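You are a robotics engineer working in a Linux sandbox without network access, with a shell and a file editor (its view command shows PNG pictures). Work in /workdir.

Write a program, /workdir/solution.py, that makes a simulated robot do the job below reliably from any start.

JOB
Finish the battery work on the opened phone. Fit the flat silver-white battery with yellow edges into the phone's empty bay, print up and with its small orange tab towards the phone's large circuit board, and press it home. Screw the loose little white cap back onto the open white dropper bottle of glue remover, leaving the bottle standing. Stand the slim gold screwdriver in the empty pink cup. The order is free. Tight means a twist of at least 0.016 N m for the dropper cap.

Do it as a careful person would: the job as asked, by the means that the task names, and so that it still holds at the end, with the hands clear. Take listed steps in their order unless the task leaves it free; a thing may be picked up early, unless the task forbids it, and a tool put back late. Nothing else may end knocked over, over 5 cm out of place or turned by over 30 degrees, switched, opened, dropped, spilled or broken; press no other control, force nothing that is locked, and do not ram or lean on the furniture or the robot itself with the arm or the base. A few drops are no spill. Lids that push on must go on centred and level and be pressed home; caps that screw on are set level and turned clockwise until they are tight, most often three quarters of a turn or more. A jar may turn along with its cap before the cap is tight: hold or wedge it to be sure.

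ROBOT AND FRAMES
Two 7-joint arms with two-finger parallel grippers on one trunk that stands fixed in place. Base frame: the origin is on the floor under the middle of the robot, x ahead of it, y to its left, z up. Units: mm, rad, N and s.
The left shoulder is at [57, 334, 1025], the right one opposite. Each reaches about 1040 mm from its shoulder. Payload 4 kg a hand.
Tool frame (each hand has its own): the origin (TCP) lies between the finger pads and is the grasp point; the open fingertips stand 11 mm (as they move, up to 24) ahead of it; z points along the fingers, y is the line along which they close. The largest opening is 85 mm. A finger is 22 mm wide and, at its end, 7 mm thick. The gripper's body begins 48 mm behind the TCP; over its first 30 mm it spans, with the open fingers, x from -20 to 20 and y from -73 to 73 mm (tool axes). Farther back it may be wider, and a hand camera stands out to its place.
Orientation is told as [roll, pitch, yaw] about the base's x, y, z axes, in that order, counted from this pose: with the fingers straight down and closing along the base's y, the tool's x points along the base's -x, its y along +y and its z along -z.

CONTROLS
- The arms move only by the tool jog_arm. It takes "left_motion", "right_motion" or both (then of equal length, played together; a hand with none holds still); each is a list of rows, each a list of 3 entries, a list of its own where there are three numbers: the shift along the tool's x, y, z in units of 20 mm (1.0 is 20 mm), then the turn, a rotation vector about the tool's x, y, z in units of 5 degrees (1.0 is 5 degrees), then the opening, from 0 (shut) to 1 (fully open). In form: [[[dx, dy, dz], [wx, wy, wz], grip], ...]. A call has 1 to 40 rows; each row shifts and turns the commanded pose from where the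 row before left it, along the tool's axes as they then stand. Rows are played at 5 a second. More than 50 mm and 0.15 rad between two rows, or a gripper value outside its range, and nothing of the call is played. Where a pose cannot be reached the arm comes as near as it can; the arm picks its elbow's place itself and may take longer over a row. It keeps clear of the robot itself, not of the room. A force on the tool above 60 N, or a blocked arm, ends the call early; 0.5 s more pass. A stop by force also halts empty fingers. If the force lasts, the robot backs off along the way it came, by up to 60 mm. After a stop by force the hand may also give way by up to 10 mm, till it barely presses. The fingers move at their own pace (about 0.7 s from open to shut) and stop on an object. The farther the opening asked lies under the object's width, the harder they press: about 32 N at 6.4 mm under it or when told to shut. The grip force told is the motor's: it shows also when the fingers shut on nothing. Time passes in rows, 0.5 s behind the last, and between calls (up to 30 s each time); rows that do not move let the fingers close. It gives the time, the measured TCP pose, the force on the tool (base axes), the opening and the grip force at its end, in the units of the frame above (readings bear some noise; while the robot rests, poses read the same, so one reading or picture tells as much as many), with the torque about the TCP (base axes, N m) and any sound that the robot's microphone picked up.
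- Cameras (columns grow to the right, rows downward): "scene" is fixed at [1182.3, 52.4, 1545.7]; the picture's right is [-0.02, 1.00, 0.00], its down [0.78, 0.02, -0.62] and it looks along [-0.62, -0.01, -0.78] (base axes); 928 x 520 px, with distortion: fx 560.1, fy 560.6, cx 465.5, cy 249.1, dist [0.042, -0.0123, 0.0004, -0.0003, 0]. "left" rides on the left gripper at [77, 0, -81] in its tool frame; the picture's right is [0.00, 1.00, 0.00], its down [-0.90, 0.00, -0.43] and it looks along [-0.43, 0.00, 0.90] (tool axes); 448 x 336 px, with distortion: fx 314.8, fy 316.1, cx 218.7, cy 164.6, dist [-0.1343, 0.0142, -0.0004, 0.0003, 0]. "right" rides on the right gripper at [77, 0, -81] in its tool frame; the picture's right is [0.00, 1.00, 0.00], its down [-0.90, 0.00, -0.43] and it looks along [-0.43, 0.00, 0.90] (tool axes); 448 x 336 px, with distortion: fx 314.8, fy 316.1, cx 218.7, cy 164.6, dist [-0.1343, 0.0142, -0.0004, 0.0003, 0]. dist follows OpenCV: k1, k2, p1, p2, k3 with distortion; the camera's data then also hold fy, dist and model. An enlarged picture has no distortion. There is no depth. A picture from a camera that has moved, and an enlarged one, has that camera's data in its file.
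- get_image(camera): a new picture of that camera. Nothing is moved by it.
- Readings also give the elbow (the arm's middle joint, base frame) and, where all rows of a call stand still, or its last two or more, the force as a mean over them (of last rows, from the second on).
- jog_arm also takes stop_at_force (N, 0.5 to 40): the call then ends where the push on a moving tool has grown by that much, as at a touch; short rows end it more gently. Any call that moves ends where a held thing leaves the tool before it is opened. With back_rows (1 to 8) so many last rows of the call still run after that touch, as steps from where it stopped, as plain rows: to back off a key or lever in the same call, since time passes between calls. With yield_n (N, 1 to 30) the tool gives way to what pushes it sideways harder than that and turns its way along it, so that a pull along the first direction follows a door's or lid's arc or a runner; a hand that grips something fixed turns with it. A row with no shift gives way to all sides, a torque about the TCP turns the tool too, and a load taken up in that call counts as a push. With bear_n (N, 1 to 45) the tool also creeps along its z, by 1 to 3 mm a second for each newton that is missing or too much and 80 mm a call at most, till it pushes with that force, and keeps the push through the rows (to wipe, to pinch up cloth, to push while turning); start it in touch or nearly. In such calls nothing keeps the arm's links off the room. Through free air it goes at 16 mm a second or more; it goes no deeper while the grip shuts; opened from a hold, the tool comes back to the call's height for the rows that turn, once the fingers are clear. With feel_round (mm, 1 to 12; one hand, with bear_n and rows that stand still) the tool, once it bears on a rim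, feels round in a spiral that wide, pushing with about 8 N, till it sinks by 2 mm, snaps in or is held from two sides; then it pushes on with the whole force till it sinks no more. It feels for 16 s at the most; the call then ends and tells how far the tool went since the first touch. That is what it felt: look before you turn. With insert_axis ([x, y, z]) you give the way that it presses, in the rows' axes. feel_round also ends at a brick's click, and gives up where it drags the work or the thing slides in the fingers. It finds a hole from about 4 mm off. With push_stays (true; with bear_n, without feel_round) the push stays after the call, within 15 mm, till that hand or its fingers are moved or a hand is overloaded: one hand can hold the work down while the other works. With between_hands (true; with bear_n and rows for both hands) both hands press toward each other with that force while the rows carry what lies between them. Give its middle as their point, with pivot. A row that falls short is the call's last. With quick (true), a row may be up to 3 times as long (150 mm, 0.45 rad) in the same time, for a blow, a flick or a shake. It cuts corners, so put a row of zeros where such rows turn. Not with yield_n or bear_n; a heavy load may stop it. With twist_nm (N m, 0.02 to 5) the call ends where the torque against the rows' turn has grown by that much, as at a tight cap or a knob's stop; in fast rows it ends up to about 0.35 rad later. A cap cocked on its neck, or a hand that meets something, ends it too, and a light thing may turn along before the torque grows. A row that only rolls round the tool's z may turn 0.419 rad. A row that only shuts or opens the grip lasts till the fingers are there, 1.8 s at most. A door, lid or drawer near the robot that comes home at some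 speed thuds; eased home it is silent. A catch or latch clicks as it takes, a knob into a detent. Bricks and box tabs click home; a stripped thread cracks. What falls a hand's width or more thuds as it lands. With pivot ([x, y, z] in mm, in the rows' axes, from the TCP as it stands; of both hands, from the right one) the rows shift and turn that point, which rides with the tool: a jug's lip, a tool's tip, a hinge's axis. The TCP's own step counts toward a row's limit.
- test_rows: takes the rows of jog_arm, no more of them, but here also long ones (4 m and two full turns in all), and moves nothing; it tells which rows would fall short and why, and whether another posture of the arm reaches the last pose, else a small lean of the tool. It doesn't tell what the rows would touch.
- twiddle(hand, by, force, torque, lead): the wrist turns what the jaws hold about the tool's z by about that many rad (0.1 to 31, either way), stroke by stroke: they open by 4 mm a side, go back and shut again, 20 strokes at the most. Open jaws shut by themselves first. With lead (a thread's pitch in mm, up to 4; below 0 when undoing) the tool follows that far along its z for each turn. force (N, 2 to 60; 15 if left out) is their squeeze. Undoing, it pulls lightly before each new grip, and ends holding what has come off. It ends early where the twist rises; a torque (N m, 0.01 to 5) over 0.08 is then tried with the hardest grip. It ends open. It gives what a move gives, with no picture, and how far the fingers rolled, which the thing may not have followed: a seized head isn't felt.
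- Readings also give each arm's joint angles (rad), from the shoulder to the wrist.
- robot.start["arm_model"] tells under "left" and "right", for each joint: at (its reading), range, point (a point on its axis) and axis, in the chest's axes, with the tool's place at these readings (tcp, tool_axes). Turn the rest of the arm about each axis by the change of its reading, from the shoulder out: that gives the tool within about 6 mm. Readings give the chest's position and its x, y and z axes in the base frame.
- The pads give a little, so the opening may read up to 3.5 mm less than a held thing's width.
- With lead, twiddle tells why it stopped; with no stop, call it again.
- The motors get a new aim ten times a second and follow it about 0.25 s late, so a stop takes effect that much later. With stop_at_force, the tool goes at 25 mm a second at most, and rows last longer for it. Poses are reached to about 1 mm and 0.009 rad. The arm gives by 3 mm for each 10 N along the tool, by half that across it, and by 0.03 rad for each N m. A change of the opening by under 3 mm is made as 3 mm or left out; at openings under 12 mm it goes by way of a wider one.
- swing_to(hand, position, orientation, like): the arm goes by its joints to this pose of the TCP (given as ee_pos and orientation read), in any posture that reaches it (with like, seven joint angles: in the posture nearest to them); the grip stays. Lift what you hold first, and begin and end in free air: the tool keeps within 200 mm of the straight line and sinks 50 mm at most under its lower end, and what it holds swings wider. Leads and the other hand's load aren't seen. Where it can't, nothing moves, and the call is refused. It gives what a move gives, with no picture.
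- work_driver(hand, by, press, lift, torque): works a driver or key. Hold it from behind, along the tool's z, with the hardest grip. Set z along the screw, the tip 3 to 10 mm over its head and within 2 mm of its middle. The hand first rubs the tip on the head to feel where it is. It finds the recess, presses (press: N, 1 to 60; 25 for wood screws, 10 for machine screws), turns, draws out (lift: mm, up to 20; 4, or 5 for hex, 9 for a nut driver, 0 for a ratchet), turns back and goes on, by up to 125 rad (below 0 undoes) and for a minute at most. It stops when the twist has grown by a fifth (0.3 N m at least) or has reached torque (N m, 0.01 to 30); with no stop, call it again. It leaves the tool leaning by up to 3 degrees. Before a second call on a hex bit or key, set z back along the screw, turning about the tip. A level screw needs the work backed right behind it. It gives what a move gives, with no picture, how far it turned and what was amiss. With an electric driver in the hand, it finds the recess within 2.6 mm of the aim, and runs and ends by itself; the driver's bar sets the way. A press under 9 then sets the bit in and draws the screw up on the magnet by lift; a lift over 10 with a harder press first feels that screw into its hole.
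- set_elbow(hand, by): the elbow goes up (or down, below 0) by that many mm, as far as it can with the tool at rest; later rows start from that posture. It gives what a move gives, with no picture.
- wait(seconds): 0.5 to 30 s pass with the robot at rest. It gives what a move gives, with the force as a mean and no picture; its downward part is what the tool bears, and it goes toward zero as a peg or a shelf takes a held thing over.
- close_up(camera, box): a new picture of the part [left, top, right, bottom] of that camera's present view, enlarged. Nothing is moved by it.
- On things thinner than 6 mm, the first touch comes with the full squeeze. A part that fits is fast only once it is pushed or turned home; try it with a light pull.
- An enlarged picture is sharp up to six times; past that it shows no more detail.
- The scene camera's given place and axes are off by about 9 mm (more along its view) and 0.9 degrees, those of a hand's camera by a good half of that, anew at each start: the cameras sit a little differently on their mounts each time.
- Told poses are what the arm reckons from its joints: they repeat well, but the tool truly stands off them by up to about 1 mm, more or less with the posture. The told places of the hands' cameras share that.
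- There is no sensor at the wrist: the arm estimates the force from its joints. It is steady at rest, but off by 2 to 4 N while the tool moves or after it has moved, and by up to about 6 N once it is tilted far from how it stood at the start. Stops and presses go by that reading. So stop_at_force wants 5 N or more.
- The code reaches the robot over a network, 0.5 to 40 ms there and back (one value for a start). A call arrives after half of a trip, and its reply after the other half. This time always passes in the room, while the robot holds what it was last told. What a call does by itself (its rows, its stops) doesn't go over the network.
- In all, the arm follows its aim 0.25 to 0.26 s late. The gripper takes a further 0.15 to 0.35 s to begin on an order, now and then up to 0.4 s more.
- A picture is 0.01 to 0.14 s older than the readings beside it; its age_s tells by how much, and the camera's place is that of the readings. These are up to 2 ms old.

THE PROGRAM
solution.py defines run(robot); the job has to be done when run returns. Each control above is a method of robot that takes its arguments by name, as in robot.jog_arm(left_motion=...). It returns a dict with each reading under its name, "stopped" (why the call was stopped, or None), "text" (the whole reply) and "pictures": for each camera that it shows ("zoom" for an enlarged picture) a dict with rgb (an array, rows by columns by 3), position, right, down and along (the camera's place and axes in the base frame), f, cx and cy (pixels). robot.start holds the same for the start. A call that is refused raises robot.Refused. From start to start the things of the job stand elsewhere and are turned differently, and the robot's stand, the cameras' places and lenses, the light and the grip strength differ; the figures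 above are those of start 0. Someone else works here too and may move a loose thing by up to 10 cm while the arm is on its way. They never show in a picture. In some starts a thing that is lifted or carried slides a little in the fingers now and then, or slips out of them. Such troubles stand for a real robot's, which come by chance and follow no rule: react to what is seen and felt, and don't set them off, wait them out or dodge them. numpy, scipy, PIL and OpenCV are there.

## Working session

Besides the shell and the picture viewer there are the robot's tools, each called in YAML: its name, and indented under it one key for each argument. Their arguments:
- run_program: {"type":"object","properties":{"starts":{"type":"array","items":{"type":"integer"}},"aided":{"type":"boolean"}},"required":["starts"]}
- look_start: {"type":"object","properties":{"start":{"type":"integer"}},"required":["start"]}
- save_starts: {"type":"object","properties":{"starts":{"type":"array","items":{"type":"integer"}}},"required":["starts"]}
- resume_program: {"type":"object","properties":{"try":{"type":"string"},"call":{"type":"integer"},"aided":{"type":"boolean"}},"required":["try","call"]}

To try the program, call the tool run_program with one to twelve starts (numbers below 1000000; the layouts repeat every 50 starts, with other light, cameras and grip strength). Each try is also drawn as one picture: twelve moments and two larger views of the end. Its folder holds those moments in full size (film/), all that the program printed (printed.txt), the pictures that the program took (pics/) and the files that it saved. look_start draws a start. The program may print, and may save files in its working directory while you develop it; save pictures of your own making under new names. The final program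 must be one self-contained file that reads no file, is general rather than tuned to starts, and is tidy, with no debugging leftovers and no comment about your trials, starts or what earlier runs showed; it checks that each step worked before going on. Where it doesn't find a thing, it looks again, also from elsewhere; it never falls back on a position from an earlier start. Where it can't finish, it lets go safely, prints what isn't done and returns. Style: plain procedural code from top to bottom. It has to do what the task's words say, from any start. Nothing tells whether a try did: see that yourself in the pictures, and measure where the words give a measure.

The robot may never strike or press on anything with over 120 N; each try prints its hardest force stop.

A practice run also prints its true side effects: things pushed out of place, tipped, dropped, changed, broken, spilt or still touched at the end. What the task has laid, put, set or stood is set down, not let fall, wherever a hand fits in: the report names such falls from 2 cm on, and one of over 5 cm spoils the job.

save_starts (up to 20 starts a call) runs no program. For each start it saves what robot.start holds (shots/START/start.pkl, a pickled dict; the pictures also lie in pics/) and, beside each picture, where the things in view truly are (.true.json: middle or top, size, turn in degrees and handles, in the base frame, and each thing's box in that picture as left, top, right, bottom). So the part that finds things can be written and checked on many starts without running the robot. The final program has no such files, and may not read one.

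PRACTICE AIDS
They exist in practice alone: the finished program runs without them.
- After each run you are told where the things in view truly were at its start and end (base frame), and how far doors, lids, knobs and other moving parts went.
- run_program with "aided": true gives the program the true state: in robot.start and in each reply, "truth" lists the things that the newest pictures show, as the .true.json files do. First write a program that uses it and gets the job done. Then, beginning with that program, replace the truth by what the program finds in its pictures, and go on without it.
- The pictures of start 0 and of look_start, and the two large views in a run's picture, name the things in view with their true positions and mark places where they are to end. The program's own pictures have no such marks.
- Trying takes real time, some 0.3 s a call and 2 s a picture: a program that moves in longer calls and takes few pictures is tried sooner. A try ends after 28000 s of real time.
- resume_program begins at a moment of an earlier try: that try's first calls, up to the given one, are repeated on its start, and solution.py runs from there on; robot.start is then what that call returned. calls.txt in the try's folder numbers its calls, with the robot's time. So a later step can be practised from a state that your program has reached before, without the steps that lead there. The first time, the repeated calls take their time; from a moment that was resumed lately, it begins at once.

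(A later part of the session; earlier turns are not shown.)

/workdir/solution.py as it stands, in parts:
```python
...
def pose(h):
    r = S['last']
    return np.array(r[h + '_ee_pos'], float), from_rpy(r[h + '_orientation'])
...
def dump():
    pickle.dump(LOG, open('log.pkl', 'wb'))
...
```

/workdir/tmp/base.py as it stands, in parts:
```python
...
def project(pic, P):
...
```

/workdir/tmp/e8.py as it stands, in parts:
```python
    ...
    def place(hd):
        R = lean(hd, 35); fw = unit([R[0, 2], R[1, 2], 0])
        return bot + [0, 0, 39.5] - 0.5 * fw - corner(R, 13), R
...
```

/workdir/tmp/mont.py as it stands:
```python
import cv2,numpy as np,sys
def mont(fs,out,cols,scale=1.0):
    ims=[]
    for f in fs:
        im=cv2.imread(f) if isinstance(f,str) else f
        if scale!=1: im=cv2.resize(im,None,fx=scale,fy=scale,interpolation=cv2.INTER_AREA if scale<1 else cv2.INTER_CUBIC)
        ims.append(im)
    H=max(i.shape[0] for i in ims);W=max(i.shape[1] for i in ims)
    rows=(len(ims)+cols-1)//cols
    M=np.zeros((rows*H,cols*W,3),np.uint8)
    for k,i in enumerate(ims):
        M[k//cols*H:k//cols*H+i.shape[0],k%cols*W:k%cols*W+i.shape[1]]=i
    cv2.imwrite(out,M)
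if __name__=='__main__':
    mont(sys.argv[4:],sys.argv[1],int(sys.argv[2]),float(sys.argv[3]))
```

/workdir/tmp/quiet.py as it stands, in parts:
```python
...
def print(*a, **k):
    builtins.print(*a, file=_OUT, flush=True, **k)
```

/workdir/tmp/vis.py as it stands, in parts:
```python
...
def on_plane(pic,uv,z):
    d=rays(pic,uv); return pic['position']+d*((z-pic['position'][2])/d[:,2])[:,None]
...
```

```bash
cd /workdir; cat > src/a_geometry.py <<'EOF'
"""Fits the battery into the phone, screws the cap onto the dropper bottle and stands the screwdriver in the cup.

Units are mm, N and degrees unless a name says otherwise; places are in the base frame.
"""
import math

import cv2
import numpy as np
from scipy.optimize import least_squares
from scipy.spatial.transform import Rotation


# ---------------------------------------------------------------- geometry

UP = np.array([0.0, 0.0, 1.0])
FINGERS_DOWN = np.diag([-1.0, 1.0, -1.0])


def norm(v):
    return float(np.linalg.norm(v))


def unit(v):
    return np.asarray(v, float) / norm(v)


def flat(v):
    return np.array([v[0], v[1], 0.0])


def at_height(p, z):
    return np.array([p[0], p[1], z])


def rot(rotvec):
    return Rotation.from_rotvec(rotvec).as_matrix()


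def rotvec(R):
    return Rotation.from_matrix(R).as_rotvec()


def yawed(degrees):
    return rot([0, 0, math.radians(degrees)])


def heading_of(v):
    return math.degrees(math.atan2(v[1], v[0]))


def wrapped(degrees):
    return (degrees + 180) % 360 - 180


def angle_between(Ra, Rb):
    return math.degrees(norm(rotvec(Ra.T @ Rb)))


def slope_of(R):
    """How far the z axis of R leans from the vertical."""
    return math.degrees(math.acos(min(1.0, R[2, 2])))


def lean(heading, tilt, roll=0.0):
    """Tool axes with the fingers leaning by tilt towards heading; at roll 0 the camera is on top."""
    return yawed(heading) @ rot([0, -math.radians(tilt), 0]) @ np.diag([1.0, -1.0, -1.0]) @ yawed(roll)

EOF
cat > tmp/t_mat.py <<'EOF'
import sys,pickle,json
exec(open('/workdir/tmp/base.py').read()); exec(open('/workdir/tmp/vis.py').read())
sys.path.insert(0,'/workdir/tmp')
from mont import mont
ims=[]
for k in range(40):
    st=pickle.load(open(f'shots/{k}/start.pkl','rb')); pic=st['pictures']['scene']
    T={t['name']:t for t in json.load(open(f'shots/{k}/pics/000_scene.true.json'))['things']}
    o=np.array(T['opened phone']['centre'])-[851,-37,772]
    rgb=cv2.GaussianBlur(pic['rgb'].astype(np.float32),(0,0),1)+10
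    r,g,b=rgb.transpose(2,0,1)
    m=((b>1.5*r)&(g>1.3*r)&(g>0.5*b)&(g<0.9*b)&(b>80)).astype(np.uint8)
    m=cv2.morphologyEx(m,cv2.MORPH_OPEN,np.ones((3,3),np.uint8))
    m2=cv2.morphologyEx(m,cv2.MORPH_CLOSE,np.ones((9,9),np.uint8))
    n,lab,stats,_=cv2.connectedComponentsWithStats(m2)
    big=[i for i in range(1,n) if stats[i,4]>0.15*stats[1:,4].max()]
    v,u=np.nonzero(np.isin(lab,big)&(m>0))
    P=on_plane(pic,np.c_[u,v],762)
    (cx,cy),(a,b_),ang=cv2.minAreaRect(P[:,:2].astype(np.float32))
    if a>b_: a,b_,ang=b_,a,ang+90
    ang=(ang+90)%180-90
    print(k,(np.array([cx,cy])-o[:2]).round(0),round(a),round(b_),round(ang,1),len(big))
EOF
python3 tmp/t_mat.py
```

```text
0 [858. -31.] 189 320 1.6 1
1 [856. -31.] 193 323 2.1 1
2 [848. -35.] 191 322 1.1 1
3 [855. -19.] 193 326 1.3 1
4 [853. -23.] 194 328 2.0 1
5 [827. -46.] 204 346 1.5 1
6 [844. -43.] 196 326 2.6 1
7 [858. -25.] 195 328 0.5 1
8 [860. -29.] 192 326 2.9 1
9 [859. -37.] 196 332 1.5 1
10 [855. -28.] 195 327 1.5 1
11 [867. -32.] 197 331 1.8 1
12 [852. -13.] 198 331 1.6 1
13 [851. -10.] 193 323 1.2 1
14 [860. -39.] 192 323 1.3 1
15 [858.  -2.] 189 311 2.4 1
16 [840. -17.] 194 324 2.1 1
17 [867. -30.] 191 327 2.4 1
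18 [851. -15.] 193 322 1.6 1
19 [856. -16.] 193 321 2.3 1
20 [860. -21.] 196 330 1.8 1
21 [841. -17.] 192 323 0.9 1
22 [875. -17.] 190 323 2.0 1
23 [834. -25.] 202 330 2.1 2
24 [856. -19.] 192 323 1.1 1
25 [851. -22.] 197 332 1.5 1
26 [849. -34.] 192 324 1.7 1
27 [857. -21.] 194 327 1.4 1
28 [855. -15.] 191 322 0.2 1
29 [851.  -7.] 190 322 1.2 1
30 [850. -10.] 194 328 1.2 1
31 [867. -18.] 193 324 2.5 1
32 [863. -48.] 195 334 1.9 1
33 [842. -22.] 194 326 0.8 1
34 [852. -27.] 191 322 1.8 1
35 [862. -51.] 192 330 2.0 1
36 [876. -17.] 193 327 0.7 1
37 [859. -22.] 192 328 1.1 1
38 [840. -15.] 194 324 2.0 1
39 [866. -17.] 192 322 0.5 1
```

```bash
cd /workdir; python3 - <<'EOF'
import pickle,numpy as np,cv2,sys
exec(open('/workdir/tmp/base.py').read())
sys.path.insert(0,'/workdir/tmp')
from mont import mont
ims=[]
for k in range(40):
    st=pickle.load(open(f'shots/{k}/start.pkl','rb')); pic=st['pictures']['scene']
    for h in ('left','right'):
        u=project(pic,np.array(st[h+'_ee_pos'])+[0,0,70])
        if 90<u[1]<400 and 100<u[0]<820:
            x,y=u.astype(int); ims.append(cv2.resize(pic['rgb'][y-90:y+70,x-80:x+80,::-1],None,fx=2.5,fy=2.5,interpolation=cv2.INTER_CUBIC))
print(len(ims))
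if ims: mont(ims[:8],'tmp/m1.png',4,1)
EOF
ls runs/011_start1/film | head -20; ls runs/017_start3
```

```text
24
00_0s.png
01_8s.png
02_23s.png
03_30s.png
04_37s.png
05_50s.png
06_57s.png
07_70s.png
08_75s.png
09_81s.png
10_94s.png
11_98s.png
calls.txt
film
film.png
out.txt
pics
printed.txt
solution.py
```

View /workdir/tmp/m1.png

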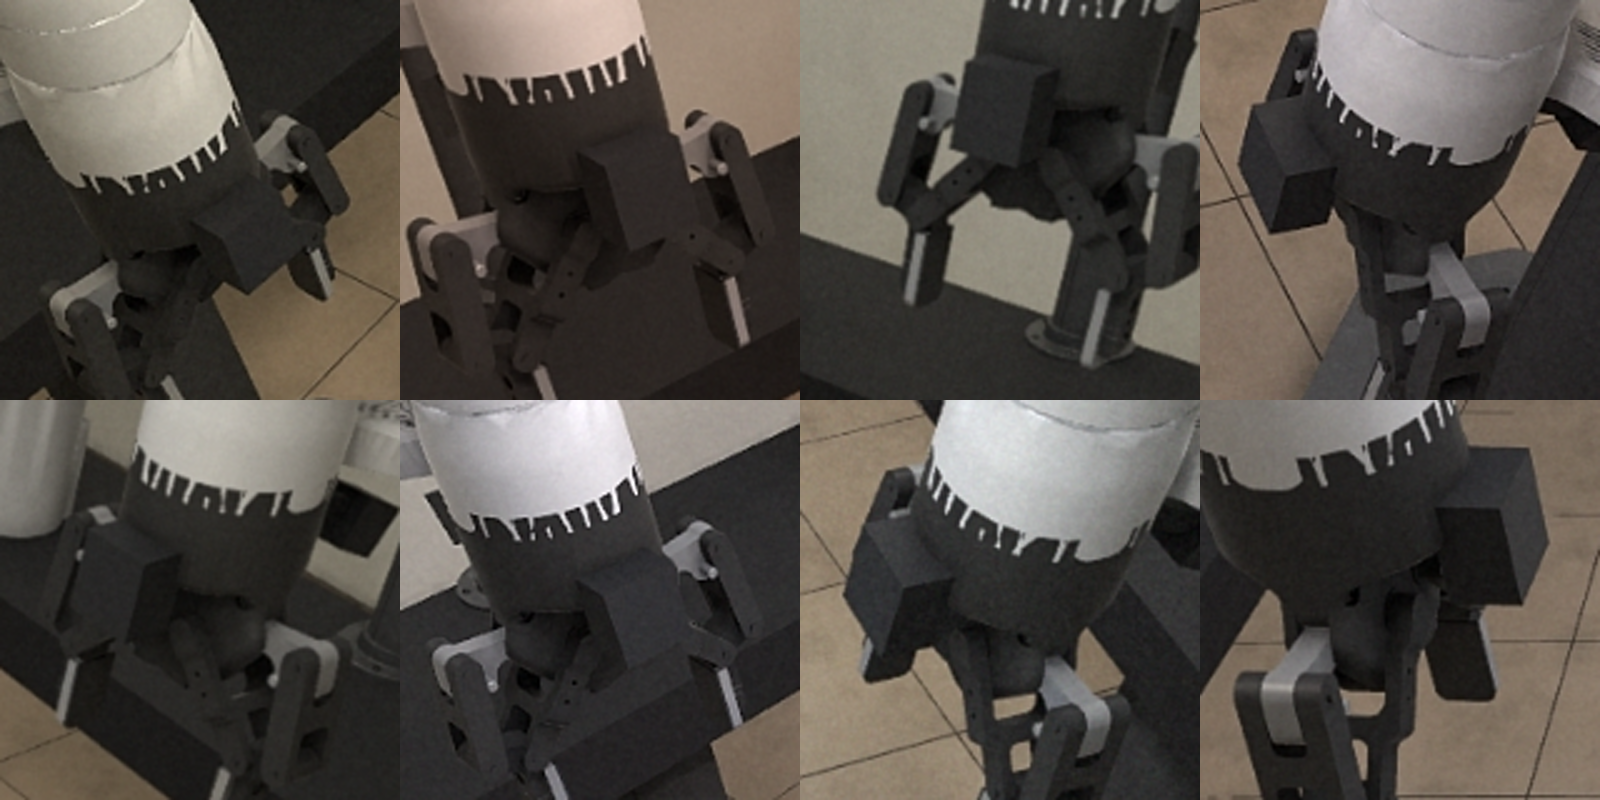

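View /workdir/runs/011_start1/film/06_57s.png

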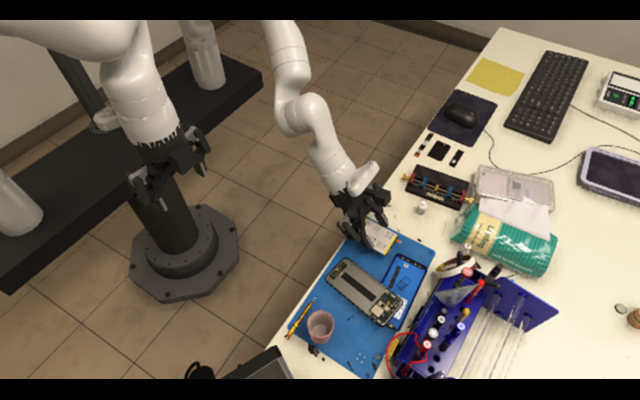

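```bash
cd /workdir; cat > src/b_hand.py <<'EOF'

# ---------------------------------------------------------------- the hand and the room it needs

FULL_OPENING = 85.0
WRIST_BEHIND_TCP = 309.5
WRIST_REACH = 705.0
SHOULDERS = {"left": np.array([60.0, 330.0, 1025.0]), "right": np.array([60.0, -330.0, 1025.0])}

ARMS = {"reading": None, "aim": {}, "opening": {}, "camera": {}, "mount": {}}
THINGS = {}


def finger_end(opening):
    """How far ahead of the TCP the fingers end; they swing forward as they close."""
    return math.sqrt(57.5 ** 2 - (opening / 2 - 5.5) ** 2) - 33.0


def finger_heel(opening):
    """The edge of the finger ends that is lowest when the hand leans with its camera on top."""
    return np.array([-11.0, 0.0, finger_end(opening)])


def hand_parts(opening):
    """The hand as tapered blocks, each given by its eight corners in the tool frame."""
    end, half = finger_end(opening), opening / 2
    cuts = [(end, 11, half, half + 7), (end - 34, 11, half, half + 8), (end - 46, 14, half, half + 31),
            (end - 57, 20, half / 2, half + 31), (-62, 20, 0, max(61, half + 31)), (-95, 42, 0, 68), (-190, 45, 0, 45)]
    parts = [[[[(x, side * y, z) for x in (-thick, thick)] for y in (inner, outer)] for z, thick, inner, outer in pair]
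             for pair in zip(cuts, cuts[1:]) for side in (-1, 1)]
    parts.append([[[(x, y, z) for x in (45, 95)] for y in (-24, 24)] for z in (-78, -150)])
    return np.array(parts, float)


def hand_points(opening):
    along, across, through = (np.linspace([1, 0], [0, 1], n) for n in (6, 4, 4))
    return np.einsum("ai,bj,ck,nijkd->nabcd", along, across, through, hand_parts(opening)).reshape(-1, 3)


def gap_to(points, block):
    """The least distance from the points to an upright block with rounded sides; below 0 inside it."""
    middle, heading, half_sizes, radius, top = block
    q = np.abs((points - middle) @ yawed(heading))[:, :2] - half_sizes
    beside = np.linalg.norm(np.maximum(q, 0), axis=1) + np.minimum(q.max(1), 0) - radius
    above = points[:, 2] - top
    return np.where((beside > 0) & (above > 0), np.hypot(beside, above), np.maximum(beside, above)).min()


def clearance(points, blocks):
    return min((gap_to(points, block) for block in blocks), default=math.inf)


def reachable(hand, p, R):
    return norm(p - WRIST_BEHIND_TCP * R[:, 2] - SHOULDERS[hand]) < WRIST_REACH


def outward(hand, p):
    """The heading from the shoulder to a place."""
    return heading_of(p - SHOULDERS[hand])


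# ---------------------------------------------------------------- moving

def keep(reply):
    ARMS["reading"] = reply
    return reply


def tool_pose(hand):
    reading = ARMS["reading"]
    turn = Rotation.from_euler("xyz", reading[hand + "_orientation"]).as_matrix()
    return np.array(reading[hand + "_ee_pos"], float), turn @ FINGERS_DOWN


def aim(hand):
    return ARMS["aim"].get(hand) or tool_pose(hand)


def width(hand):
    return ARMS["reading"][hand + "_gripper_width"]


def stopped():
    return ARMS["reading"]["stopped"]


def poses_between(start, end, step=25.0, turn=6.0, about=(0.0, 0.0, 0.0)):
    """Poses that turn evenly while the tool point `about` runs along a straight line."""
    (p0, R0), (p1, R1) = start, end
    a, b = p0 + R0 @ about, p1 + R1 @ about
    count = max(1, math.ceil(max(norm(b - a) / step, angle_between(R0, R1) / turn)))
    turns = [(k / count, R0 @ rot(rotvec(R0.T @ R1) * k / count)) for k in range(1, count + 1)]
    return [(a + (b - a) * share - R @ about, R) for share, R in turns]


def follow(robot, hand, poses, rest=2, **options):
    """Plays the poses as rows and rests at the last one; False if the arm was stopped on the way."""
    grip = ARMS["opening"].get(hand, FULL_OPENING) / FULL_OPENING
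    poses = [aim(hand)] + poses
    poses += poses[-1:] * rest
    rows = [[(R0.T @ (p1 - p0) / 20).tolist(), (np.degrees(rotvec(R0.T @ R1)) / 5).tolist(), grip]
            for (p0, R0), (p1, R1) in zip(poses, poses[1:])]
    for first in range(0, len(rows), 40):
        if keep(robot.jog_arm(**{hand + "_motion": rows[first:first + 40]}, **options))["stopped"]:
            ARMS["aim"][hand] = tool_pose(hand)
            return False
    ARMS["aim"][hand] = poses[-1]
    return True


def move(robot, hand, p, R=None, step=25.0, about=(0.0, 0.0, 0.0)):
    """Goes straight to a pose; False if the arm was stopped or does not get there."""
    R = aim(hand)[1] if R is None else R
    for _ in range(3):
        if not follow(robot, hand, poses_between(aim(hand), (p, R), step, about=about)):
            return False
        if norm(tool_pose(hand)[0] - p) < 3.5 and angle_between(tool_pose(hand)[1], R) < 1.5:
            return True
        ARMS["aim"][hand] = tool_pose(hand)
    return False


def shift(robot, hand, by, step=8.0):
    return move(robot, hand, aim(hand)[0] + by, step=step)


def settle(robot, hand, p, R, step=8.0):
    """Goes to a pose and trims the aim until the tool reads as being there."""
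    arrived = move(robot, hand, p, R, step)
    for _ in range(6):
        error = p - tool_pose(hand)[0]
        if not arrived or norm(error) < 0.3:
            break
        arrived = follow(robot, hand, [(aim(hand)[0] + 0.6 * error, R)], rest=1)
    return arrived


def feel(robot, hand, by, force=5.0):
    """Creeps by the given shift at the most; True if something was touched."""
    p, R = aim(hand)
    follow(robot, hand, poses_between((p, R), (p + by, R), step=0.8), rest=0, stop_at_force=force)
    return bool(stopped()) and "left the tool" not in stopped()


def set_fingers(robot, hand, opening):
    ARMS["opening"][hand] = opening
    return follow(robot, hand, [], rest=5)


def swing(robot, hand, p, R):
    orientation = Rotation.from_matrix(R @ FINGERS_DOWN).as_euler("xyz").tolist()
    keep(robot.swing_to(hand=hand, position=list(map(float, p)), orientation=orientation))
    ARMS["aim"][hand] = tool_pose(hand) if stopped() else (np.array(p, float), R)

EOF
cat > src/c_camera.py <<'EOF'

# ---------------------------------------------------------------- cameras

def as_view(picture):
    """A picture with its camera's place, axes and lens in the form that is used here."""
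    left, _, right = np.linalg.svd(np.column_stack([picture["right"], picture["down"], picture["along"]]))
    return {"rgb": picture["rgb"].astype(np.float32), "position": np.array(picture["position"], float),
            "axes": left @ right, "focal": np.array([picture["f"], picture.get("fy", picture["f"])]),
            "middle": np.array([picture["cx"], picture["cy"]]), "dist": np.array(picture.get("dist", np.zeros(5)), float),
            "free": np.ones(picture["rgb"].shape[:2], np.float32)}


def remounted(view, mount):
    """The view of a camera that sits off its told place by mount (a rotation vector and a shift)."""
    return dict(view, position=view["position"] + view["axes"] @ mount[3:], axes=view["axes"] @ rot(mount[:3]))


def project(view, points):
    q = (np.asarray(points, float) - view["position"]) @ view["axes"]
    depth = np.maximum(q[..., 2], 0.55 * np.linalg.norm(q, axis=-1))
    x, y = q[..., 0] / depth, q[..., 1] / depth
    k1, k2, p1, p2, _ = view["dist"]
    r2 = x * x + y * y
    gain = 1 + k1 * r2 + k2 * r2 * r2
    bent = [x * gain + 2 * p1 * x * y + p2 * (r2 + 2 * x * x), y * gain + p1 * (r2 + 2 * y * y) + 2 * p2 * x * y]
    return np.stack(bent, -1) * view["focal"] + view["middle"]


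def camera_rays(view, pixels):
    """Unit rays through the pixels, in the camera's own axes."""
    bent = (np.asarray(pixels, float).reshape(-1, 1, 2) - view["middle"]) / view["focal"]
    straight = cv2.undistortPointsIter(bent, np.eye(3), view["dist"], None, None, (3, 20, 1e-9))[:, 0]
    rays = np.c_[straight, np.ones(len(straight))]
    return rays / np.linalg.norm(rays, axis=1, keepdims=True)


def on_plane(view, pixels, z):
    rays = camera_rays(view, pixels) @ view["axes"].T
    return view["position"] + rays * ((z - view["position"][2]) / rays[:, 2:])


def pixels_per_mm(view, p):
    return view["focal"][0] / norm(p - view["position"])


def sample(image, pixels):
    pixels = np.asarray(pixels, np.float32)
    return cv2.remap(image, pixels[..., 0], pixels[..., 1], cv2.INTER_LINEAR, borderValue=0)


def in_sight(view, pixels):
    return sample(view["free"], pixels) > 0.99


def plan_grid(middle, half, mm_per_cell):
    """A square grid of places on a level plane; rows run along x and columns along y."""
    steps = np.arange(-half, half + mm_per_cell / 2, mm_per_cell)
    return middle + np.stack(np.broadcast_arrays(steps[:, None], steps[None, :], 0.0), -1)


def hand_camera(hand, p, R):
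    """The hand's camera as it stands with the tool at this pose."""
    camera = remounted(ARMS["camera"][hand], ARMS["mount"][hand])
    return dict(camera, position=p + R @ camera["position"], axes=R @ camera["axes"])


def note_cameras(robot):
    for hand in SHOULDERS:
        p, R = tool_pose(hand)
        view = as_view(robot.start["pictures"][hand])
        ARMS["camera"][hand] = dict(view, position=R.T @ (view["position"] - p), axes=R.T @ view["axes"])
        ARMS["mount"][hand] = np.zeros(6)


def look(robot, hand, at=None, size=None):
    """The hand camera's whole picture, or an enlarged one `size` high around a place, with the fingers masked."""
    p, R = tool_pose(hand)
    if at is None:
        picture = robot.get_image(camera=hand)["pictures"][hand]
    else:
        camera = hand_camera(hand, p, R)
        frame = np.array(camera["free"].shape[::-1], float)
        half = frame / 2 * np.clip(size * pixels_per_mm(camera, at) / frame[1], 1 / 6, 0.95)
        middle = np.clip(project(camera, at), half, frame - half)
        picture = robot.close_up(camera=hand, box=[int(v) for v in np.r_[middle - half, middle + half]])["pictures"]["zoom"]
    view = remounted(as_view(picture), ARMS["mount"][hand])
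    for part in hand_parts(width(hand))[:8]:
        outline = cv2.convexHull(project(view, part.reshape(-1, 3) @ R.T + p).astype(np.int32))
        cv2.fillConvexPoly(view["free"], outline, 0.0)
    margin = 2 * int(1 + pixels_per_mm(view, p)) + 1
    view["free"] = cv2.erode(view["free"], np.ones((margin, margin), np.uint8), borderValue=1.0)
    return view


def matched_spots(views, middle):
    """Rays to spots of the bench that show in several views, and which views show each spot."""
    pixels = [project(view, plan_grid(middle, 170, 0.6)).astype(np.float32) for view in views]
    plans = [sample(view["rgb"].mean(2), uv) for view, uv in zip(views, pixels)]
    usable = [cv2.erode(in_sight(view, uv).astype(np.uint8), np.ones((25, 25), np.uint8)) for view, uv in zip(views, pixels)]
    patch, reach = 11, 30
    edge = patch + reach
    corners = cv2.goodFeaturesToTrack(plans[0][edge:-edge, edge:-edge], 150, 0.02, 10, blockSize=7,
                                      mask=usable[0][edge:-edge, edge:-edge])[:, 0].astype(int) + edge
    rays = np.tile(UP, (len(corners), len(views), 1))
    seen = np.zeros((len(corners), len(views)))
    for k, (x, y) in enumerate(corners):
        template = plans[0][y - patch:y + patch + 1, x - patch:x + patch + 1]
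        for i, view in enumerate(views):
            match = cv2.matchTemplate(plans[i][y - edge:y + edge + 1, x - edge:x + edge + 1], template, cv2.TM_CCOEFF_NORMED)
            _, best, _, (a, b) = cv2.minMaxLoc(match)
            if best < 0.85 or min(a, b) == 0 or max(a, b) == 2 * reach or not usable[i][y + b - reach, x + a - reach]:
                continue
            fine = [(low - high) / (2 * (low + high - 2 * best) - 1e-9) if i else 0.0
                    for low, high in (match[b, [a - 1, a + 1]], match[[b - 1, b + 1], a])]
            spot = np.array([[[x + a - reach + fine[0], y + b - reach + fine[1]]]])
            rays[k, i], seen[k, i] = camera_rays(view, sample(pixels[i], spot))[0], 1.0
    return rays[seen.sum(1) >= 3], seen[seen.sum(1) >= 3]


def fit_mount(views, middle):
    """Finds how a hand camera truly sits on its mount, so that its views of the bench agree."""
    rays, seen = matched_spots(views, middle)
    axes, places = (np.array([view[key] for view in views]) for key in ("axes", "position"))

    def misses(x, weights):
        wobble = x[6:].reshape(-1, 6)
        eyes = places + axes @ x[3:6] + wobble[:, 3:]
        directions = np.einsum("nij,knj->kni", axes @ rot(wobble[:, :3]) @ rot(x[:3]), rays)
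        across = np.eye(3) - directions[..., None] * directions[..., None, :]
        weighted = across * weights[..., None, None]
        spots = np.linalg.solve(weighted.sum(1) + 1e-9 * np.eye(3), np.einsum("knij,nj->ki", weighted, eyes)[..., None])
        sights = spots[:, None, :, 0] - eyes
        return np.einsum("knij,knj->kni", across, sights) / np.linalg.norm(sights, axis=-1, keepdims=True) * views[0]["focal"][0]

    slack = np.r_[[0.01] * 3, [5.0] * 3, ([0.0007] * 3 + [0.3] * 3) * len(views)]
    x, weights = np.zeros(len(slack)), seen
    for scale in (4, 2, 1, 0.6, 0.5, 0.5):
        x = least_squares(lambda x: np.r_[(misses(x, weights) * np.sqrt(weights)[..., None]).ravel() / 0.3, x / slack],
                          x, x_scale=slack, max_nfev=4).x
        for _ in range(3):
            weights = seen / (1 + (np.linalg.norm(misses(x, weights), axis=-1) / scale) ** 2) ** 2
    return x[:6]

EOF
cat > tmp/devlog.py <<'EOF'

# ---- development hooks (never part of the final file)
import builtins, pickle, traceback
_OUT = open('out.txt', 'w')
def print(*a, **k):
    builtins.print(*a, file=_OUT, flush=True, **k)
np.set_printoptions(precision=2, suppress=True, linewidth=200)
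DEV = {'log': [], 'tag': '', 'seen': {}, 'o': None}
NAMES = ('phone battery', 'opened phone', 'dropper cap', 'glue remover bottle', 'precision screwdriver', 'pen cup')
def _truth(r):
    for t in r.get('truth') or []:
        if t['name'] == 'opened phone' and DEV['o'] is None: DEV['o'] = np.array(t['centre']) - [851, -37, 772]
    for t in r.get('truth') or []:
        if t['name'] in NAMES and not (t['name'] == 'dropper cap' and t['centre'][0] - DEV['o'][0] > 985):
            old = DEV['seen'].get(t['name'])
            if old and norm(np.subtract(old['centre'], t['centre'])) > DEV.get('thr', 2.5):
                print('   TRUTH', t['name'], old['centre'], '->', t['centre'], t['yaw'], t['tilt'], 't', (ARMS['reading'] or {}).get('clock'))
            DEV['seen'][t['name']] = t
def C(n): return np.array(DEV['seen'][n]['centre'], float)
class Spy:
    def __init__(s, robot):
        s.r = robot; s.start = robot.start; s.Refused = robot.Refused; _truth(robot.start)
    def __getattr__(s, name):
        def call(**k):
            r = getattr(s.r, name)(**k); _truth(r)
            if r.get('heard'): print('   HEARD', r['heard'], r.get('clock'))
            if r.get('stopped'): print('   stopped:', r['stopped'][:100], r.get('clock'))
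            return r
        return call
_look = look
def look(robot, hand, at=None, size=None):
    v = _look(robot, hand, at, size)
    DEV['log'].append(dict(tag=DEV['tag'], hand=hand, at=at, size=size, view=dict(v, rgb=v['rgb'].astype(np.uint8), free=v['free'].astype(np.uint8)), seen=dict(DEV['seen']), pose=tool_pose(hand), width=width(hand), o=DEV['o'], things={k: dict(t) for k, t in THINGS.items()}, clock=ARMS['reading']['clock']))
    return v
_run = run
def run(robot):
    try: _run(Spy(robot))
    except Exception:
        print(traceback.format_exc()); builtins.print(traceback.format_exc()[-600:])
    finally: pickle.dump(DEV['log'], open('log.pkl', 'wb'))
EOF
cat > tmp/collect.py <<'EOF'

def find_mat_roughly(view):
    r, g, b = (cv2.GaussianBlur(view['rgb'], (0, 0), 1) + 10).transpose(2, 0, 1)
    m = ((b > 1.5 * r) & (g > 1.3 * r) & (g > 0.5 * b) & (g < 0.9 * b) & (b > 80)).astype(np.uint8)
    m = cv2.morphologyEx(m, cv2.MORPH_OPEN, np.ones((3, 3), np.uint8))
    n, lab, stats, _ = cv2.connectedComponentsWithStats(cv2.morphologyEx(m, cv2.MORPH_CLOSE, np.ones((9, 9), np.uint8)))
    big = [i for i in range(1, n) if stats[i, 4] > 0.15 * stats[1:, 4].max()]
    v, u = np.nonzero(np.isin(lab, big) & (m > 0))
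    (cx, cy), (a, b_), ang = cv2.minAreaRect(on_plane(view, np.c_[u, v], 762)[:, :2].astype(np.float32))
    return np.array([cx, cy, 762.0])
def face(robot, hand, at, heading, tilt, roll, dist, low=85):
    for tl in range(tilt, 80, 3):
        R = lean(heading, tl, roll); cam = hand_camera(hand, np.zeros(3), R)
        for d in range(dist, 500, 10):
            p = at - d * cam['axes'][:, 2] - cam['position']
            if (hand_points(85) @ R.T + p)[:, 2].min() > 760 + low: break
        if reachable(hand, p, R): break
    ok = move(robot, hand, p, R)
    print('face', hand, at, round(heading), tl, roll, d, ok, np.array(ARMS['reading'][hand + '_joint angles']), ARMS['reading']['clock'])
def run(robot):
    keep(robot.start); note_cameras(robot)
    m = find_mat_roughly(as_view(robot.start['pictures']['scene'])); o = DEV['o']
    h = 'left'; swing(robot, h, [600, 200, 1000], lean(-10, 25))
    DEV['tag'] = 'cal'; views = []
    for x, y, hd, tl, rl, d in [(-20, 65, -10, 35, 0, 260), (-20, 175, 15, 45, 0, 220), (-30, 95, -20, 25, 45, 190), (-20, -15, -45, 40, 0, 220), (-20, 85, -20, 65, 0, 200), (-20, 125, -20, 45, -45, 300)]:
        face(robot, h, m + [x, y, 0], hd, tl, rl, d); views.append(look(robot, h))
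    ARMS['mount'][h] = fit_mount(views, m + [-20, 65, 3]); print('mount', np.degrees(ARMS['mount'][h][:3]), ARMS['mount'][h][3:])
    DEV['tag'] = 'mat'; face(robot, h, m + [0, 20, 0], -10, 35, 0, 340); look(robot, h)
    cap = np.array([790, 200, 770.]) + o; bo = C('glue remover bottle')
    at = m + [-25, 225, 0]
    for dh, tl, d in [(0, 50, 300), (-30, 65, 220), (30, 65, 220)]:
        face(robot, h, at, outward(h, at) + dh, tl, 0, d)
        DEV['tag'] = 'wide'; look(robot, h)
        DEV['tag'] = 'cap'; look(robot, h, cap, 45)
        DEV['tag'] = 'bottle'; look(robot, h, bo, 65)
    ba = np.array([810, 85, 767.]) + o; ph = np.array([851, -37, 770.]) + o
    DEV['tag'] = 'battery'; face(robot, h, ba, 0, 38, 0, 180); look(robot, h, ba, 120)
    DEV['tag'] = 'phone'
    for hd, tl in [(-9, 40), (-45, 55)]:
        face(robot, h, ph, hd, tl, 0, 190); look(robot, h, ph, 180)
    move(robot, h, np.array([520, 260, 1050.]), lean(-10, 25))
    h = 'right'; swing(robot, h, [600, -150, 1050], lean(10, 25, -70))
    DEV['tag'] = 'calr'; views = []
    for x, y, hd, tl, rl, d in [(-20, -15, 10, 30, -60, 270), (-20, 55, 30, 40, -90, 240), (-40, -85, 10, 25, -90, 200), (-20, -35, 20, 45, -130, 260), (-20, -35, 15, 65, -45, 210), (-20, -55, 10, 45, -10, 310)]:
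        face(robot, h, m + [x, y, 0], hd, tl, rl, d); views.append(look(robot, h))
    ARMS['mount'][h] = fit_mount(views, m + [-20, -15, 3]); print('mount', np.degrees(ARMS['mount'][h][:3]), ARMS['mount'][h][3:])
    sd = np.array([775, -153, 767.]) + o; cup = C('pen cup')
    for hd, tl, rl, d in [(10, 55, -20, 200), (5, 20, -90, 200)]:
        face(robot, h, m + [-55, -110, 0], hd, tl, rl, d)
        DEV['tag'] = 'wider'; look(robot, h)
        DEV['tag'] = 'sd'; look(robot, h, sd, 120)
        DEV['tag'] = 'cup'; look(robot, h, cup, 110)
EOF
cat src/a_geometry.py src/b_hand.py src/c_camera.py tmp/collect.py tmp/devlog.py > solution.py; python3 -c "import ast;ast.parse(open('solution.py').read())"
```

```text
(no output)
```

run_program:
  starts: [0,2]
  aided: true

```text
start 0: the program ran to its end; ended at 72 s after 55 calls; force stops 0; side effects: none; picture: runs/018_start0/film.png
truly, at the start (base frame, mm): opened phone middle [851.0, 13.0, 772.0], turned -99.0 degrees; glue remover bottle middle [759.0, 213.0, 779.0], turned 88.0 degrees; precision screwdriver middle [775.0, -103.0, 767.0], turned 0.0 degrees; cup top [856.0, -107.0, 767.0], turned 150.0 degrees; warm preset key middle [770.0, -274.0, 868.0], slid to -0.0 (shut 0.0, open 2.0); temperature up key middle [783.0, -245.0, 868.0], slid to -0.0 (shut 0.0, open 2.0); temperature down key middle [793.0, -223.0, 868.0], slid to -0.0 (shut 0.0, open 2.0); hot air handpiece middle [780.0, -339.0, 854.0], turned -108.0 degrees; station power switch middle [768.0, -273.0, 829.0], turned to 12.0 degrees (shut -12.0, open 12.0); air flow dial middle [783.0, -232.0, 834.0], turned to 120.0 degrees (shut 0.0, open 240.0)
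truly, at the end (base frame, mm): opened phone middle [851.0, 13.0, 772.0], turned -99.0 degrees; glue remover bottle middle [759.0, 213.0, 779.0], turned 88.0 degrees; precision screwdriver middle [775.0, -103.0, 767.0], turned 0.0 degrees; cup top [856.0, -107.0, 767.0], turned 150.0 degrees; pen cup middle [856.0, -107.0, 793.0], turned 150.0 degrees; glue wad middle [831.0, -144.0, 763.0], turned -91.0 degrees; charging port board middle [782.0, 24.0, 768.0], turned -99.0 degrees; volume key middle [858.0, -50.0, 764.0], turned -90.0 degrees; rubber scrap middle [856.0, -146.0, 761.0], turned -90.0 degrees; repair mat middle [851.0, 26.0, 761.0], turned -88.0 degrees; phone screw middle [910.0, -100.0, 765.0], turned -90.0 degrees; phone screw middle [910.0, -110.0, 765.0], turned -90.0 degrees; glue scrap middle [906.0, -128.0, 763.0], turned -90.0 degrees; main board middle [906.0, 4.0, 776.0], turned -99.0 degrees; phone screw middle [920.0, -100.0, 765.0], turned -90.0 degrees; phone screw middle [920.0, -110.0, 765.0], turned -90.0 degrees
truly, parts that move: warm preset key slides from 0 (shut) to 2 (open) mm: -0 at the start, -0 to -0 on the way, -0 at the end; temperature up key slides from 0 (shut) to 2 (open) mm: -0 at the start, -0 to -0 on the way, -0 at the end; temperature down key slides from 0 (shut) to 2 (open) mm: -0 at the start, -0 to -0 on the way, -0 at the end; station power switch turns from -12 (shut) to 12 (open) degrees: 12 at the start, 12 to 12 on the way, 12 at the end; air flow dial turns from 0 (shut) to 240 (open) degrees: 120 at the start, 120 to 120 on the way, 120 at the end; near clamp screw turns from -3240 (shut) to 3240 (open) degrees: -0 at the start, -0 to -0 on the way, -0 at the end; near holder jaw slides from -18 (shut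) to 18 (open) mm: 0 at the start, 0 to 0 on the way, 0 at the end; far holder jaw slides from -18 (shut) to 18 (open) mm: 0 at the start, 0 to 0 on the way, 0 at the end

start 2: the program ran to its end; ended at 75 s after 55 calls; force stops 0; side effects: none; picture: runs/018_start2/film.png
truly, at the start (base frame, mm): opened phone middle [901.0, -87.0, 772.0], turned -99.0 degrees; glue remover bottle middle [944.0, 150.0, 779.0], turned -49.0 degrees; precision screwdriver middle [825.0, -203.0, 767.0], turned 0.0 degrees; cup top [907.0, -193.0, 767.0], turned -115.0 degrees; near clamp screw middle [836.0, 243.0, 772.0], turned to -0.0 degrees (shut -3240.0, open 3240.0); dropper cap middle [840.0, 150.0, 770.0], turned -90.0 degrees
truly, at the end (base frame, mm): opened phone middle [901.0, -87.0, 772.0], turned -99.0 degrees; glue remover bottle middle [944.0, 150.0, 779.0], turned -49.0 degrees; precision screwdriver middle [825.0, -203.0, 767.0], turned 0.0 degrees; cup top [907.0, -193.0, 767.0], turned -115.0 degrees; pen cup middle [907.0, -193.0, 793.0], turned -115.0 degrees; charging port board middle [832.0, -76.0, 768.0], turned -99.0 degrees; volume key middle [908.0, -150.0, 764.0], turned -90.0 degrees; glue wad middle [881.0, -244.0, 763.0], turned -91.0 degrees; rubber scrap middle [906.0, -246.0, 761.0], turned -90.0 degrees; repair mat middle [901.0, -74.0, 761.0], turned -88.0 degrees; main board middle [956.0, -96.0, 776.0], turned -99.0 degrees; glue scrap middle [956.0, -228.0, 763.0], turned -90.0 degrees; phone screw middle [985.0, -178.0, 764.0], turned -5.0 degrees; phone screw middle [984.0, -191.0, 764.0], turned -95.0 degrees; steel bracket middle [928.0, -308.0, 760.0], turned -90.0 degrees; screw magnet middle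 [991.0, -185.0, 764.0], turned -90.0 degrees
truly, parts that move: near clamp screw turns from -3240 (shut) to 3240 (open) degrees: -0 at the start, -0 to -0 on the way, -0 at the end; near holder jaw slides from -18 (shut) to 18 (open) mm: 0 at the start, 0 to 0 on the way, 0 at the end; far holder jaw slides from -18 (shut) to 18 (open) mm: 0 at the start, 0 to 0 on the way, 0 at the end; far clamp screw turns from -3240 (shut) to 3240 (open) degrees: 0 at the start, 0 to 0 on the way, 0 at the end; warm preset key slides from 0 (shut) to 2 (open) mm: -0 at the start, -0 to -0 on the way, -0 at the end; air flow dial turns from 0 (shut) to 240 (open) degrees: 120 at the start, 120 to 120 on the way, 120 at the end; station power switch turns from -12 (shut) to 12 (open) degrees: 12 at the start, 12 to 12 on the way, 12 at the end; temperature down key slides from 0 (shut) to 2 (open) mm: -0 at the start, -0 to -0 on the way, -0 at the end
```

```bash
cd /workdir; cat runs/018_start0/out.txt runs/018_start2/out.txt; cat > tmp/show2.py <<'EOF'
import pickle,sys,cv2,glob,numpy as np
sys.path.insert(0,'/workdir/tmp')
from mont import mont
ims=[]
for d in sorted(sum([glob.glob('/workdir/runs/'+g) for g in sys.argv[1].split(',')],[])):
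    L=pickle.load(open(d+'/log.pkl','rb'))
    tags=sys.argv[2].split(',')
    a=[]
    for l in L:
        if l['tag'] in tags or tags==['all']:
            im=l['view']['rgb'][...,::-1].copy()
            for c in cv2.findContours(1-l['view']['free'],cv2.RETR_LIST,cv2.CHAIN_APPROX_SIMPLE)[0]: cv2.polylines(im,[c],True,(0,255,0),1)
            cv2.putText(im,d.split('start')[-1]+' '+l['tag']+' %d'%l['clock'],(3,14),0,0.5,(0,0,255),1)
            a.append(im)
    if len(sys.argv)>5: a=eval('a['+sys.argv[5]+']')
    ims+=a
mont(ims,'/workdir/tmp/m1.png',int(sys.argv[3]),float(sys.argv[4]))
print(len(ims))
EOF
python3 tmp/show2.py 018_start0 mat,wide,cap,bottle,battery,phone,wider,sd,cup 5 0.8
```

```text
face left [837.78  83.9  762.  ] -10 35 0 260 True [ 0.58  0.84  0.43  1.27 -0.41  0.5   0.1 ] 9.6
face left [837.78 193.9  762.  ] 15 45 0 230 True [ 0.84  0.96  0.8   1.52 -0.51  0.22 -0.32] 11.6
face left [827.78 113.9  762.  ] -20 25 45 230 True [ 0.29  0.92  0.02  1.03 -0.07  0.76  0.89] 15.3
face left [837.78   3.9  762.  ] -45 40 0 220 True [ 0.11  0.98 -0.27  1.17 -0.36  0.43  0.87] 17.4
face left [837.78 103.9  762.  ] -20 65 0 270 True [-0.24  1.01 -0.68  2.   -0.11 -0.86  0.65] 19.7
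face left [837.78 143.9  762.  ] -20 45 -45 300 True [-0.05  0.67 -0.21  1.67 -0.96  0.08  0.43] 22.4
mount [ 0.63  0.4  -0.23] [-0.08  0.47 -2.26]
face left [857.78  38.9  762.  ] -10 35 0 340 True [ 0.66  0.82  0.54  1.07 -0.39  0.73 -0.01] 25.4
face left [832.78 243.9  762.  ] -6 50 0 300 True [-0.01  0.62 -0.17  1.89 -0.3  -0.25  0.36] 28.2
face left [832.78 243.9  762.  ] -36 65 0 270 True [-0.95  1.31 -1.1   1.75  0.77 -0.08  0.58] 30.4
face left [832.78 243.9  762.  ] 24 65 0 270 True [ 0.15  1.07 -0.67  1.77 -1.02 -1.39  0.68] 33.6
face left [810. 135. 767.] 0 38 0 220 True [-0.04  0.95 -0.77  1.48 -1.61 -0.74  1.7 ] 35.8
face left [851.  13. 770.] -9 40 0 220 True [ 0.12  1.08 -0.8   1.2  -1.66 -0.76  1.92] 37.8
face left [851.  13. 770.] -45 55 0 240 True [-0.26  1.08 -0.74  1.46 -1.21  0.06  2.08] 40.1
face right [837.78   3.9  762.  ] 10 30 -60 270 True [ 0.69  0.97  0.41  0.9  -0.23  0.81  0.81] 52.0
face right [837.78  73.9  762.  ] 30 40 -90 270 True [ 0.51  0.85 -0.01  1.33 -0.01  0.27  1.58] 54.7
face right [817.78 -66.1  762.  ] 10 25 -90 230 True [ 0.5   0.93  0.21  1.04 -0.1   0.75  1.39] 56.6
face right [837.78 -16.1  762.  ] 20 45 -130 330 True [ 0.73  0.67  0.31  1.85  0.29 -0.14  1.75] 59.3
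face right [837.78 -16.1  762.  ] 15 65 -45 330 True [ 0.63  0.79  0.01  2.01 -0.46 -0.82  0.95] 63.3
face right [837.78 -36.1  762.  ] 10 45 -10 310 True [ 0.96  0.82  0.84  1.53 -1.1   0.35  0.73] 66.0
mount [ 0.6  -0.17  0.15] [ 1.89 -1.38 -0.85]
face right [802.78 -91.1  762.  ] 10 55 -20 270 True [ 0.35  0.74 -0.17  1.94 -0.59 -0.58  0.78] 68.6
face right [802.78 -91.1  762.  ] 5 20 -90 230 True [ 0.5   0.95  0.29  0.95 -0.17  0.92  1.37] 72.2
face left [877.79 -20.32 762.  ] -10 35 0 260 True [ 0.73  1.09  0.76  0.83 -0.65  0.81 -0.02] 10.7
face left [877.79  89.68 762.  ] 15 45 0 230 True [ 0.95  1.19  1.04  1.15 -0.64  0.55 -0.48] 12.6
face left [867.79   9.68 762.  ] -20 28 45 230 True [ 0.52  1.09  0.37  0.71 -0.38  0.9   0.88] 16.1
face left [ 877.79 -100.32  762.  ] -45 40 0 220 True [ 0.41  1.14  0.15  0.75 -0.64  0.68  0.78] 18.3
face left [877.79  -0.32 762.  ] -20 65 0 270 True [-0.01  1.07 -0.69  1.75 -0.35 -0.81  0.79] 20.8
face left [877.79  39.68 762.  ] -20 45 -45 300 True [-0.1   0.89 -0.69  1.43 -1.82 -0.39  1.41] 23.8
mount [-0.81  0.22  0.51] [-1.49 -1.21 -3.52]
face left [897.79 -65.32 762.  ] -10 38 0 340 True [ 0.34  1.12 -0.87  0.61 -1.96 -1.07  2.41] 26.8
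face left [872.79 139.68 762.  ] -13 50 0 300 True [-0.18  0.82 -0.68  1.65 -1.17 -0.41  1.46] 29.7
face left [872.79 139.68 762.  ] -43 65 0 270 True [-0.72  1.35 -1.11  1.55 -0.31  0.03  1.64] 31.9
face left [872.79 139.68 762.  ] 17 65 0 270 True [ 0.08  1.35 -1.11  1.54 -0.75 -1.58  1.08] 34.9
face left [860.  35. 767.] 0 38 0 220 True [ 0.07  1.34 -1.35  1.05 -1.27 -1.21  1.93] 37.0
face left [901. -87. 770.] -9 40 0 220 True [ 0.34  1.42 -1.37  0.59 -1.3  -1.09  2.25] 39.0
face left [901. -87. 770.] -45 55 0 240 True [-0.17  1.52 -1.5   1.11 -1.42 -0.58  2.86] 41.3
face right [ 877.79 -100.32  762.  ] 10 30 -60 270 True [ 0.5   0.95  0.36  0.95 -0.28  0.77  1.01] 53.6
face right [877.79 -30.32 762.  ] 30 40 -90 270 True [ 0.26  0.84 -0.14  1.36 -0.13  0.26  1.9 ] 56.4
face right [ 857.79 -170.32  762.  ] 10 25 -90 240 True [ 0.31  0.92  0.15  1.03 -0.12  0.77  1.57] 58.3
face right [ 877.79 -120.32  762.  ] 20 45 -130 330 True [ 0.25  0.66 -0.03  1.86  0.22 -0.16  2.12] 61.0
face right [ 877.79 -120.32  762.  ] 15 65 -45 320 True [-0.01  0.88 -0.52  2.02 -0.29 -0.9   1.3 ] 65.0
face right [ 877.79 -140.32  762.  ] 10 45 -10 310 True [ 0.67  0.77  0.68  1.53 -1.23  0.35  1.08] 68.3
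mount [-0.51 -0.09  0.25] [-1.52  7.   -0.06]
face right [ 842.79 -195.32  762.  ] 10 55 -20 260 True [-0.12  0.82 -0.48  1.86 -0.48 -0.52  1.04] 71.8
face right [ 842.79 -195.32  762.  ] 5 20 -90 230 True [ 0.3   0.99  0.17  0.88 -0.11  0.94  1.48] 75.4
19
```

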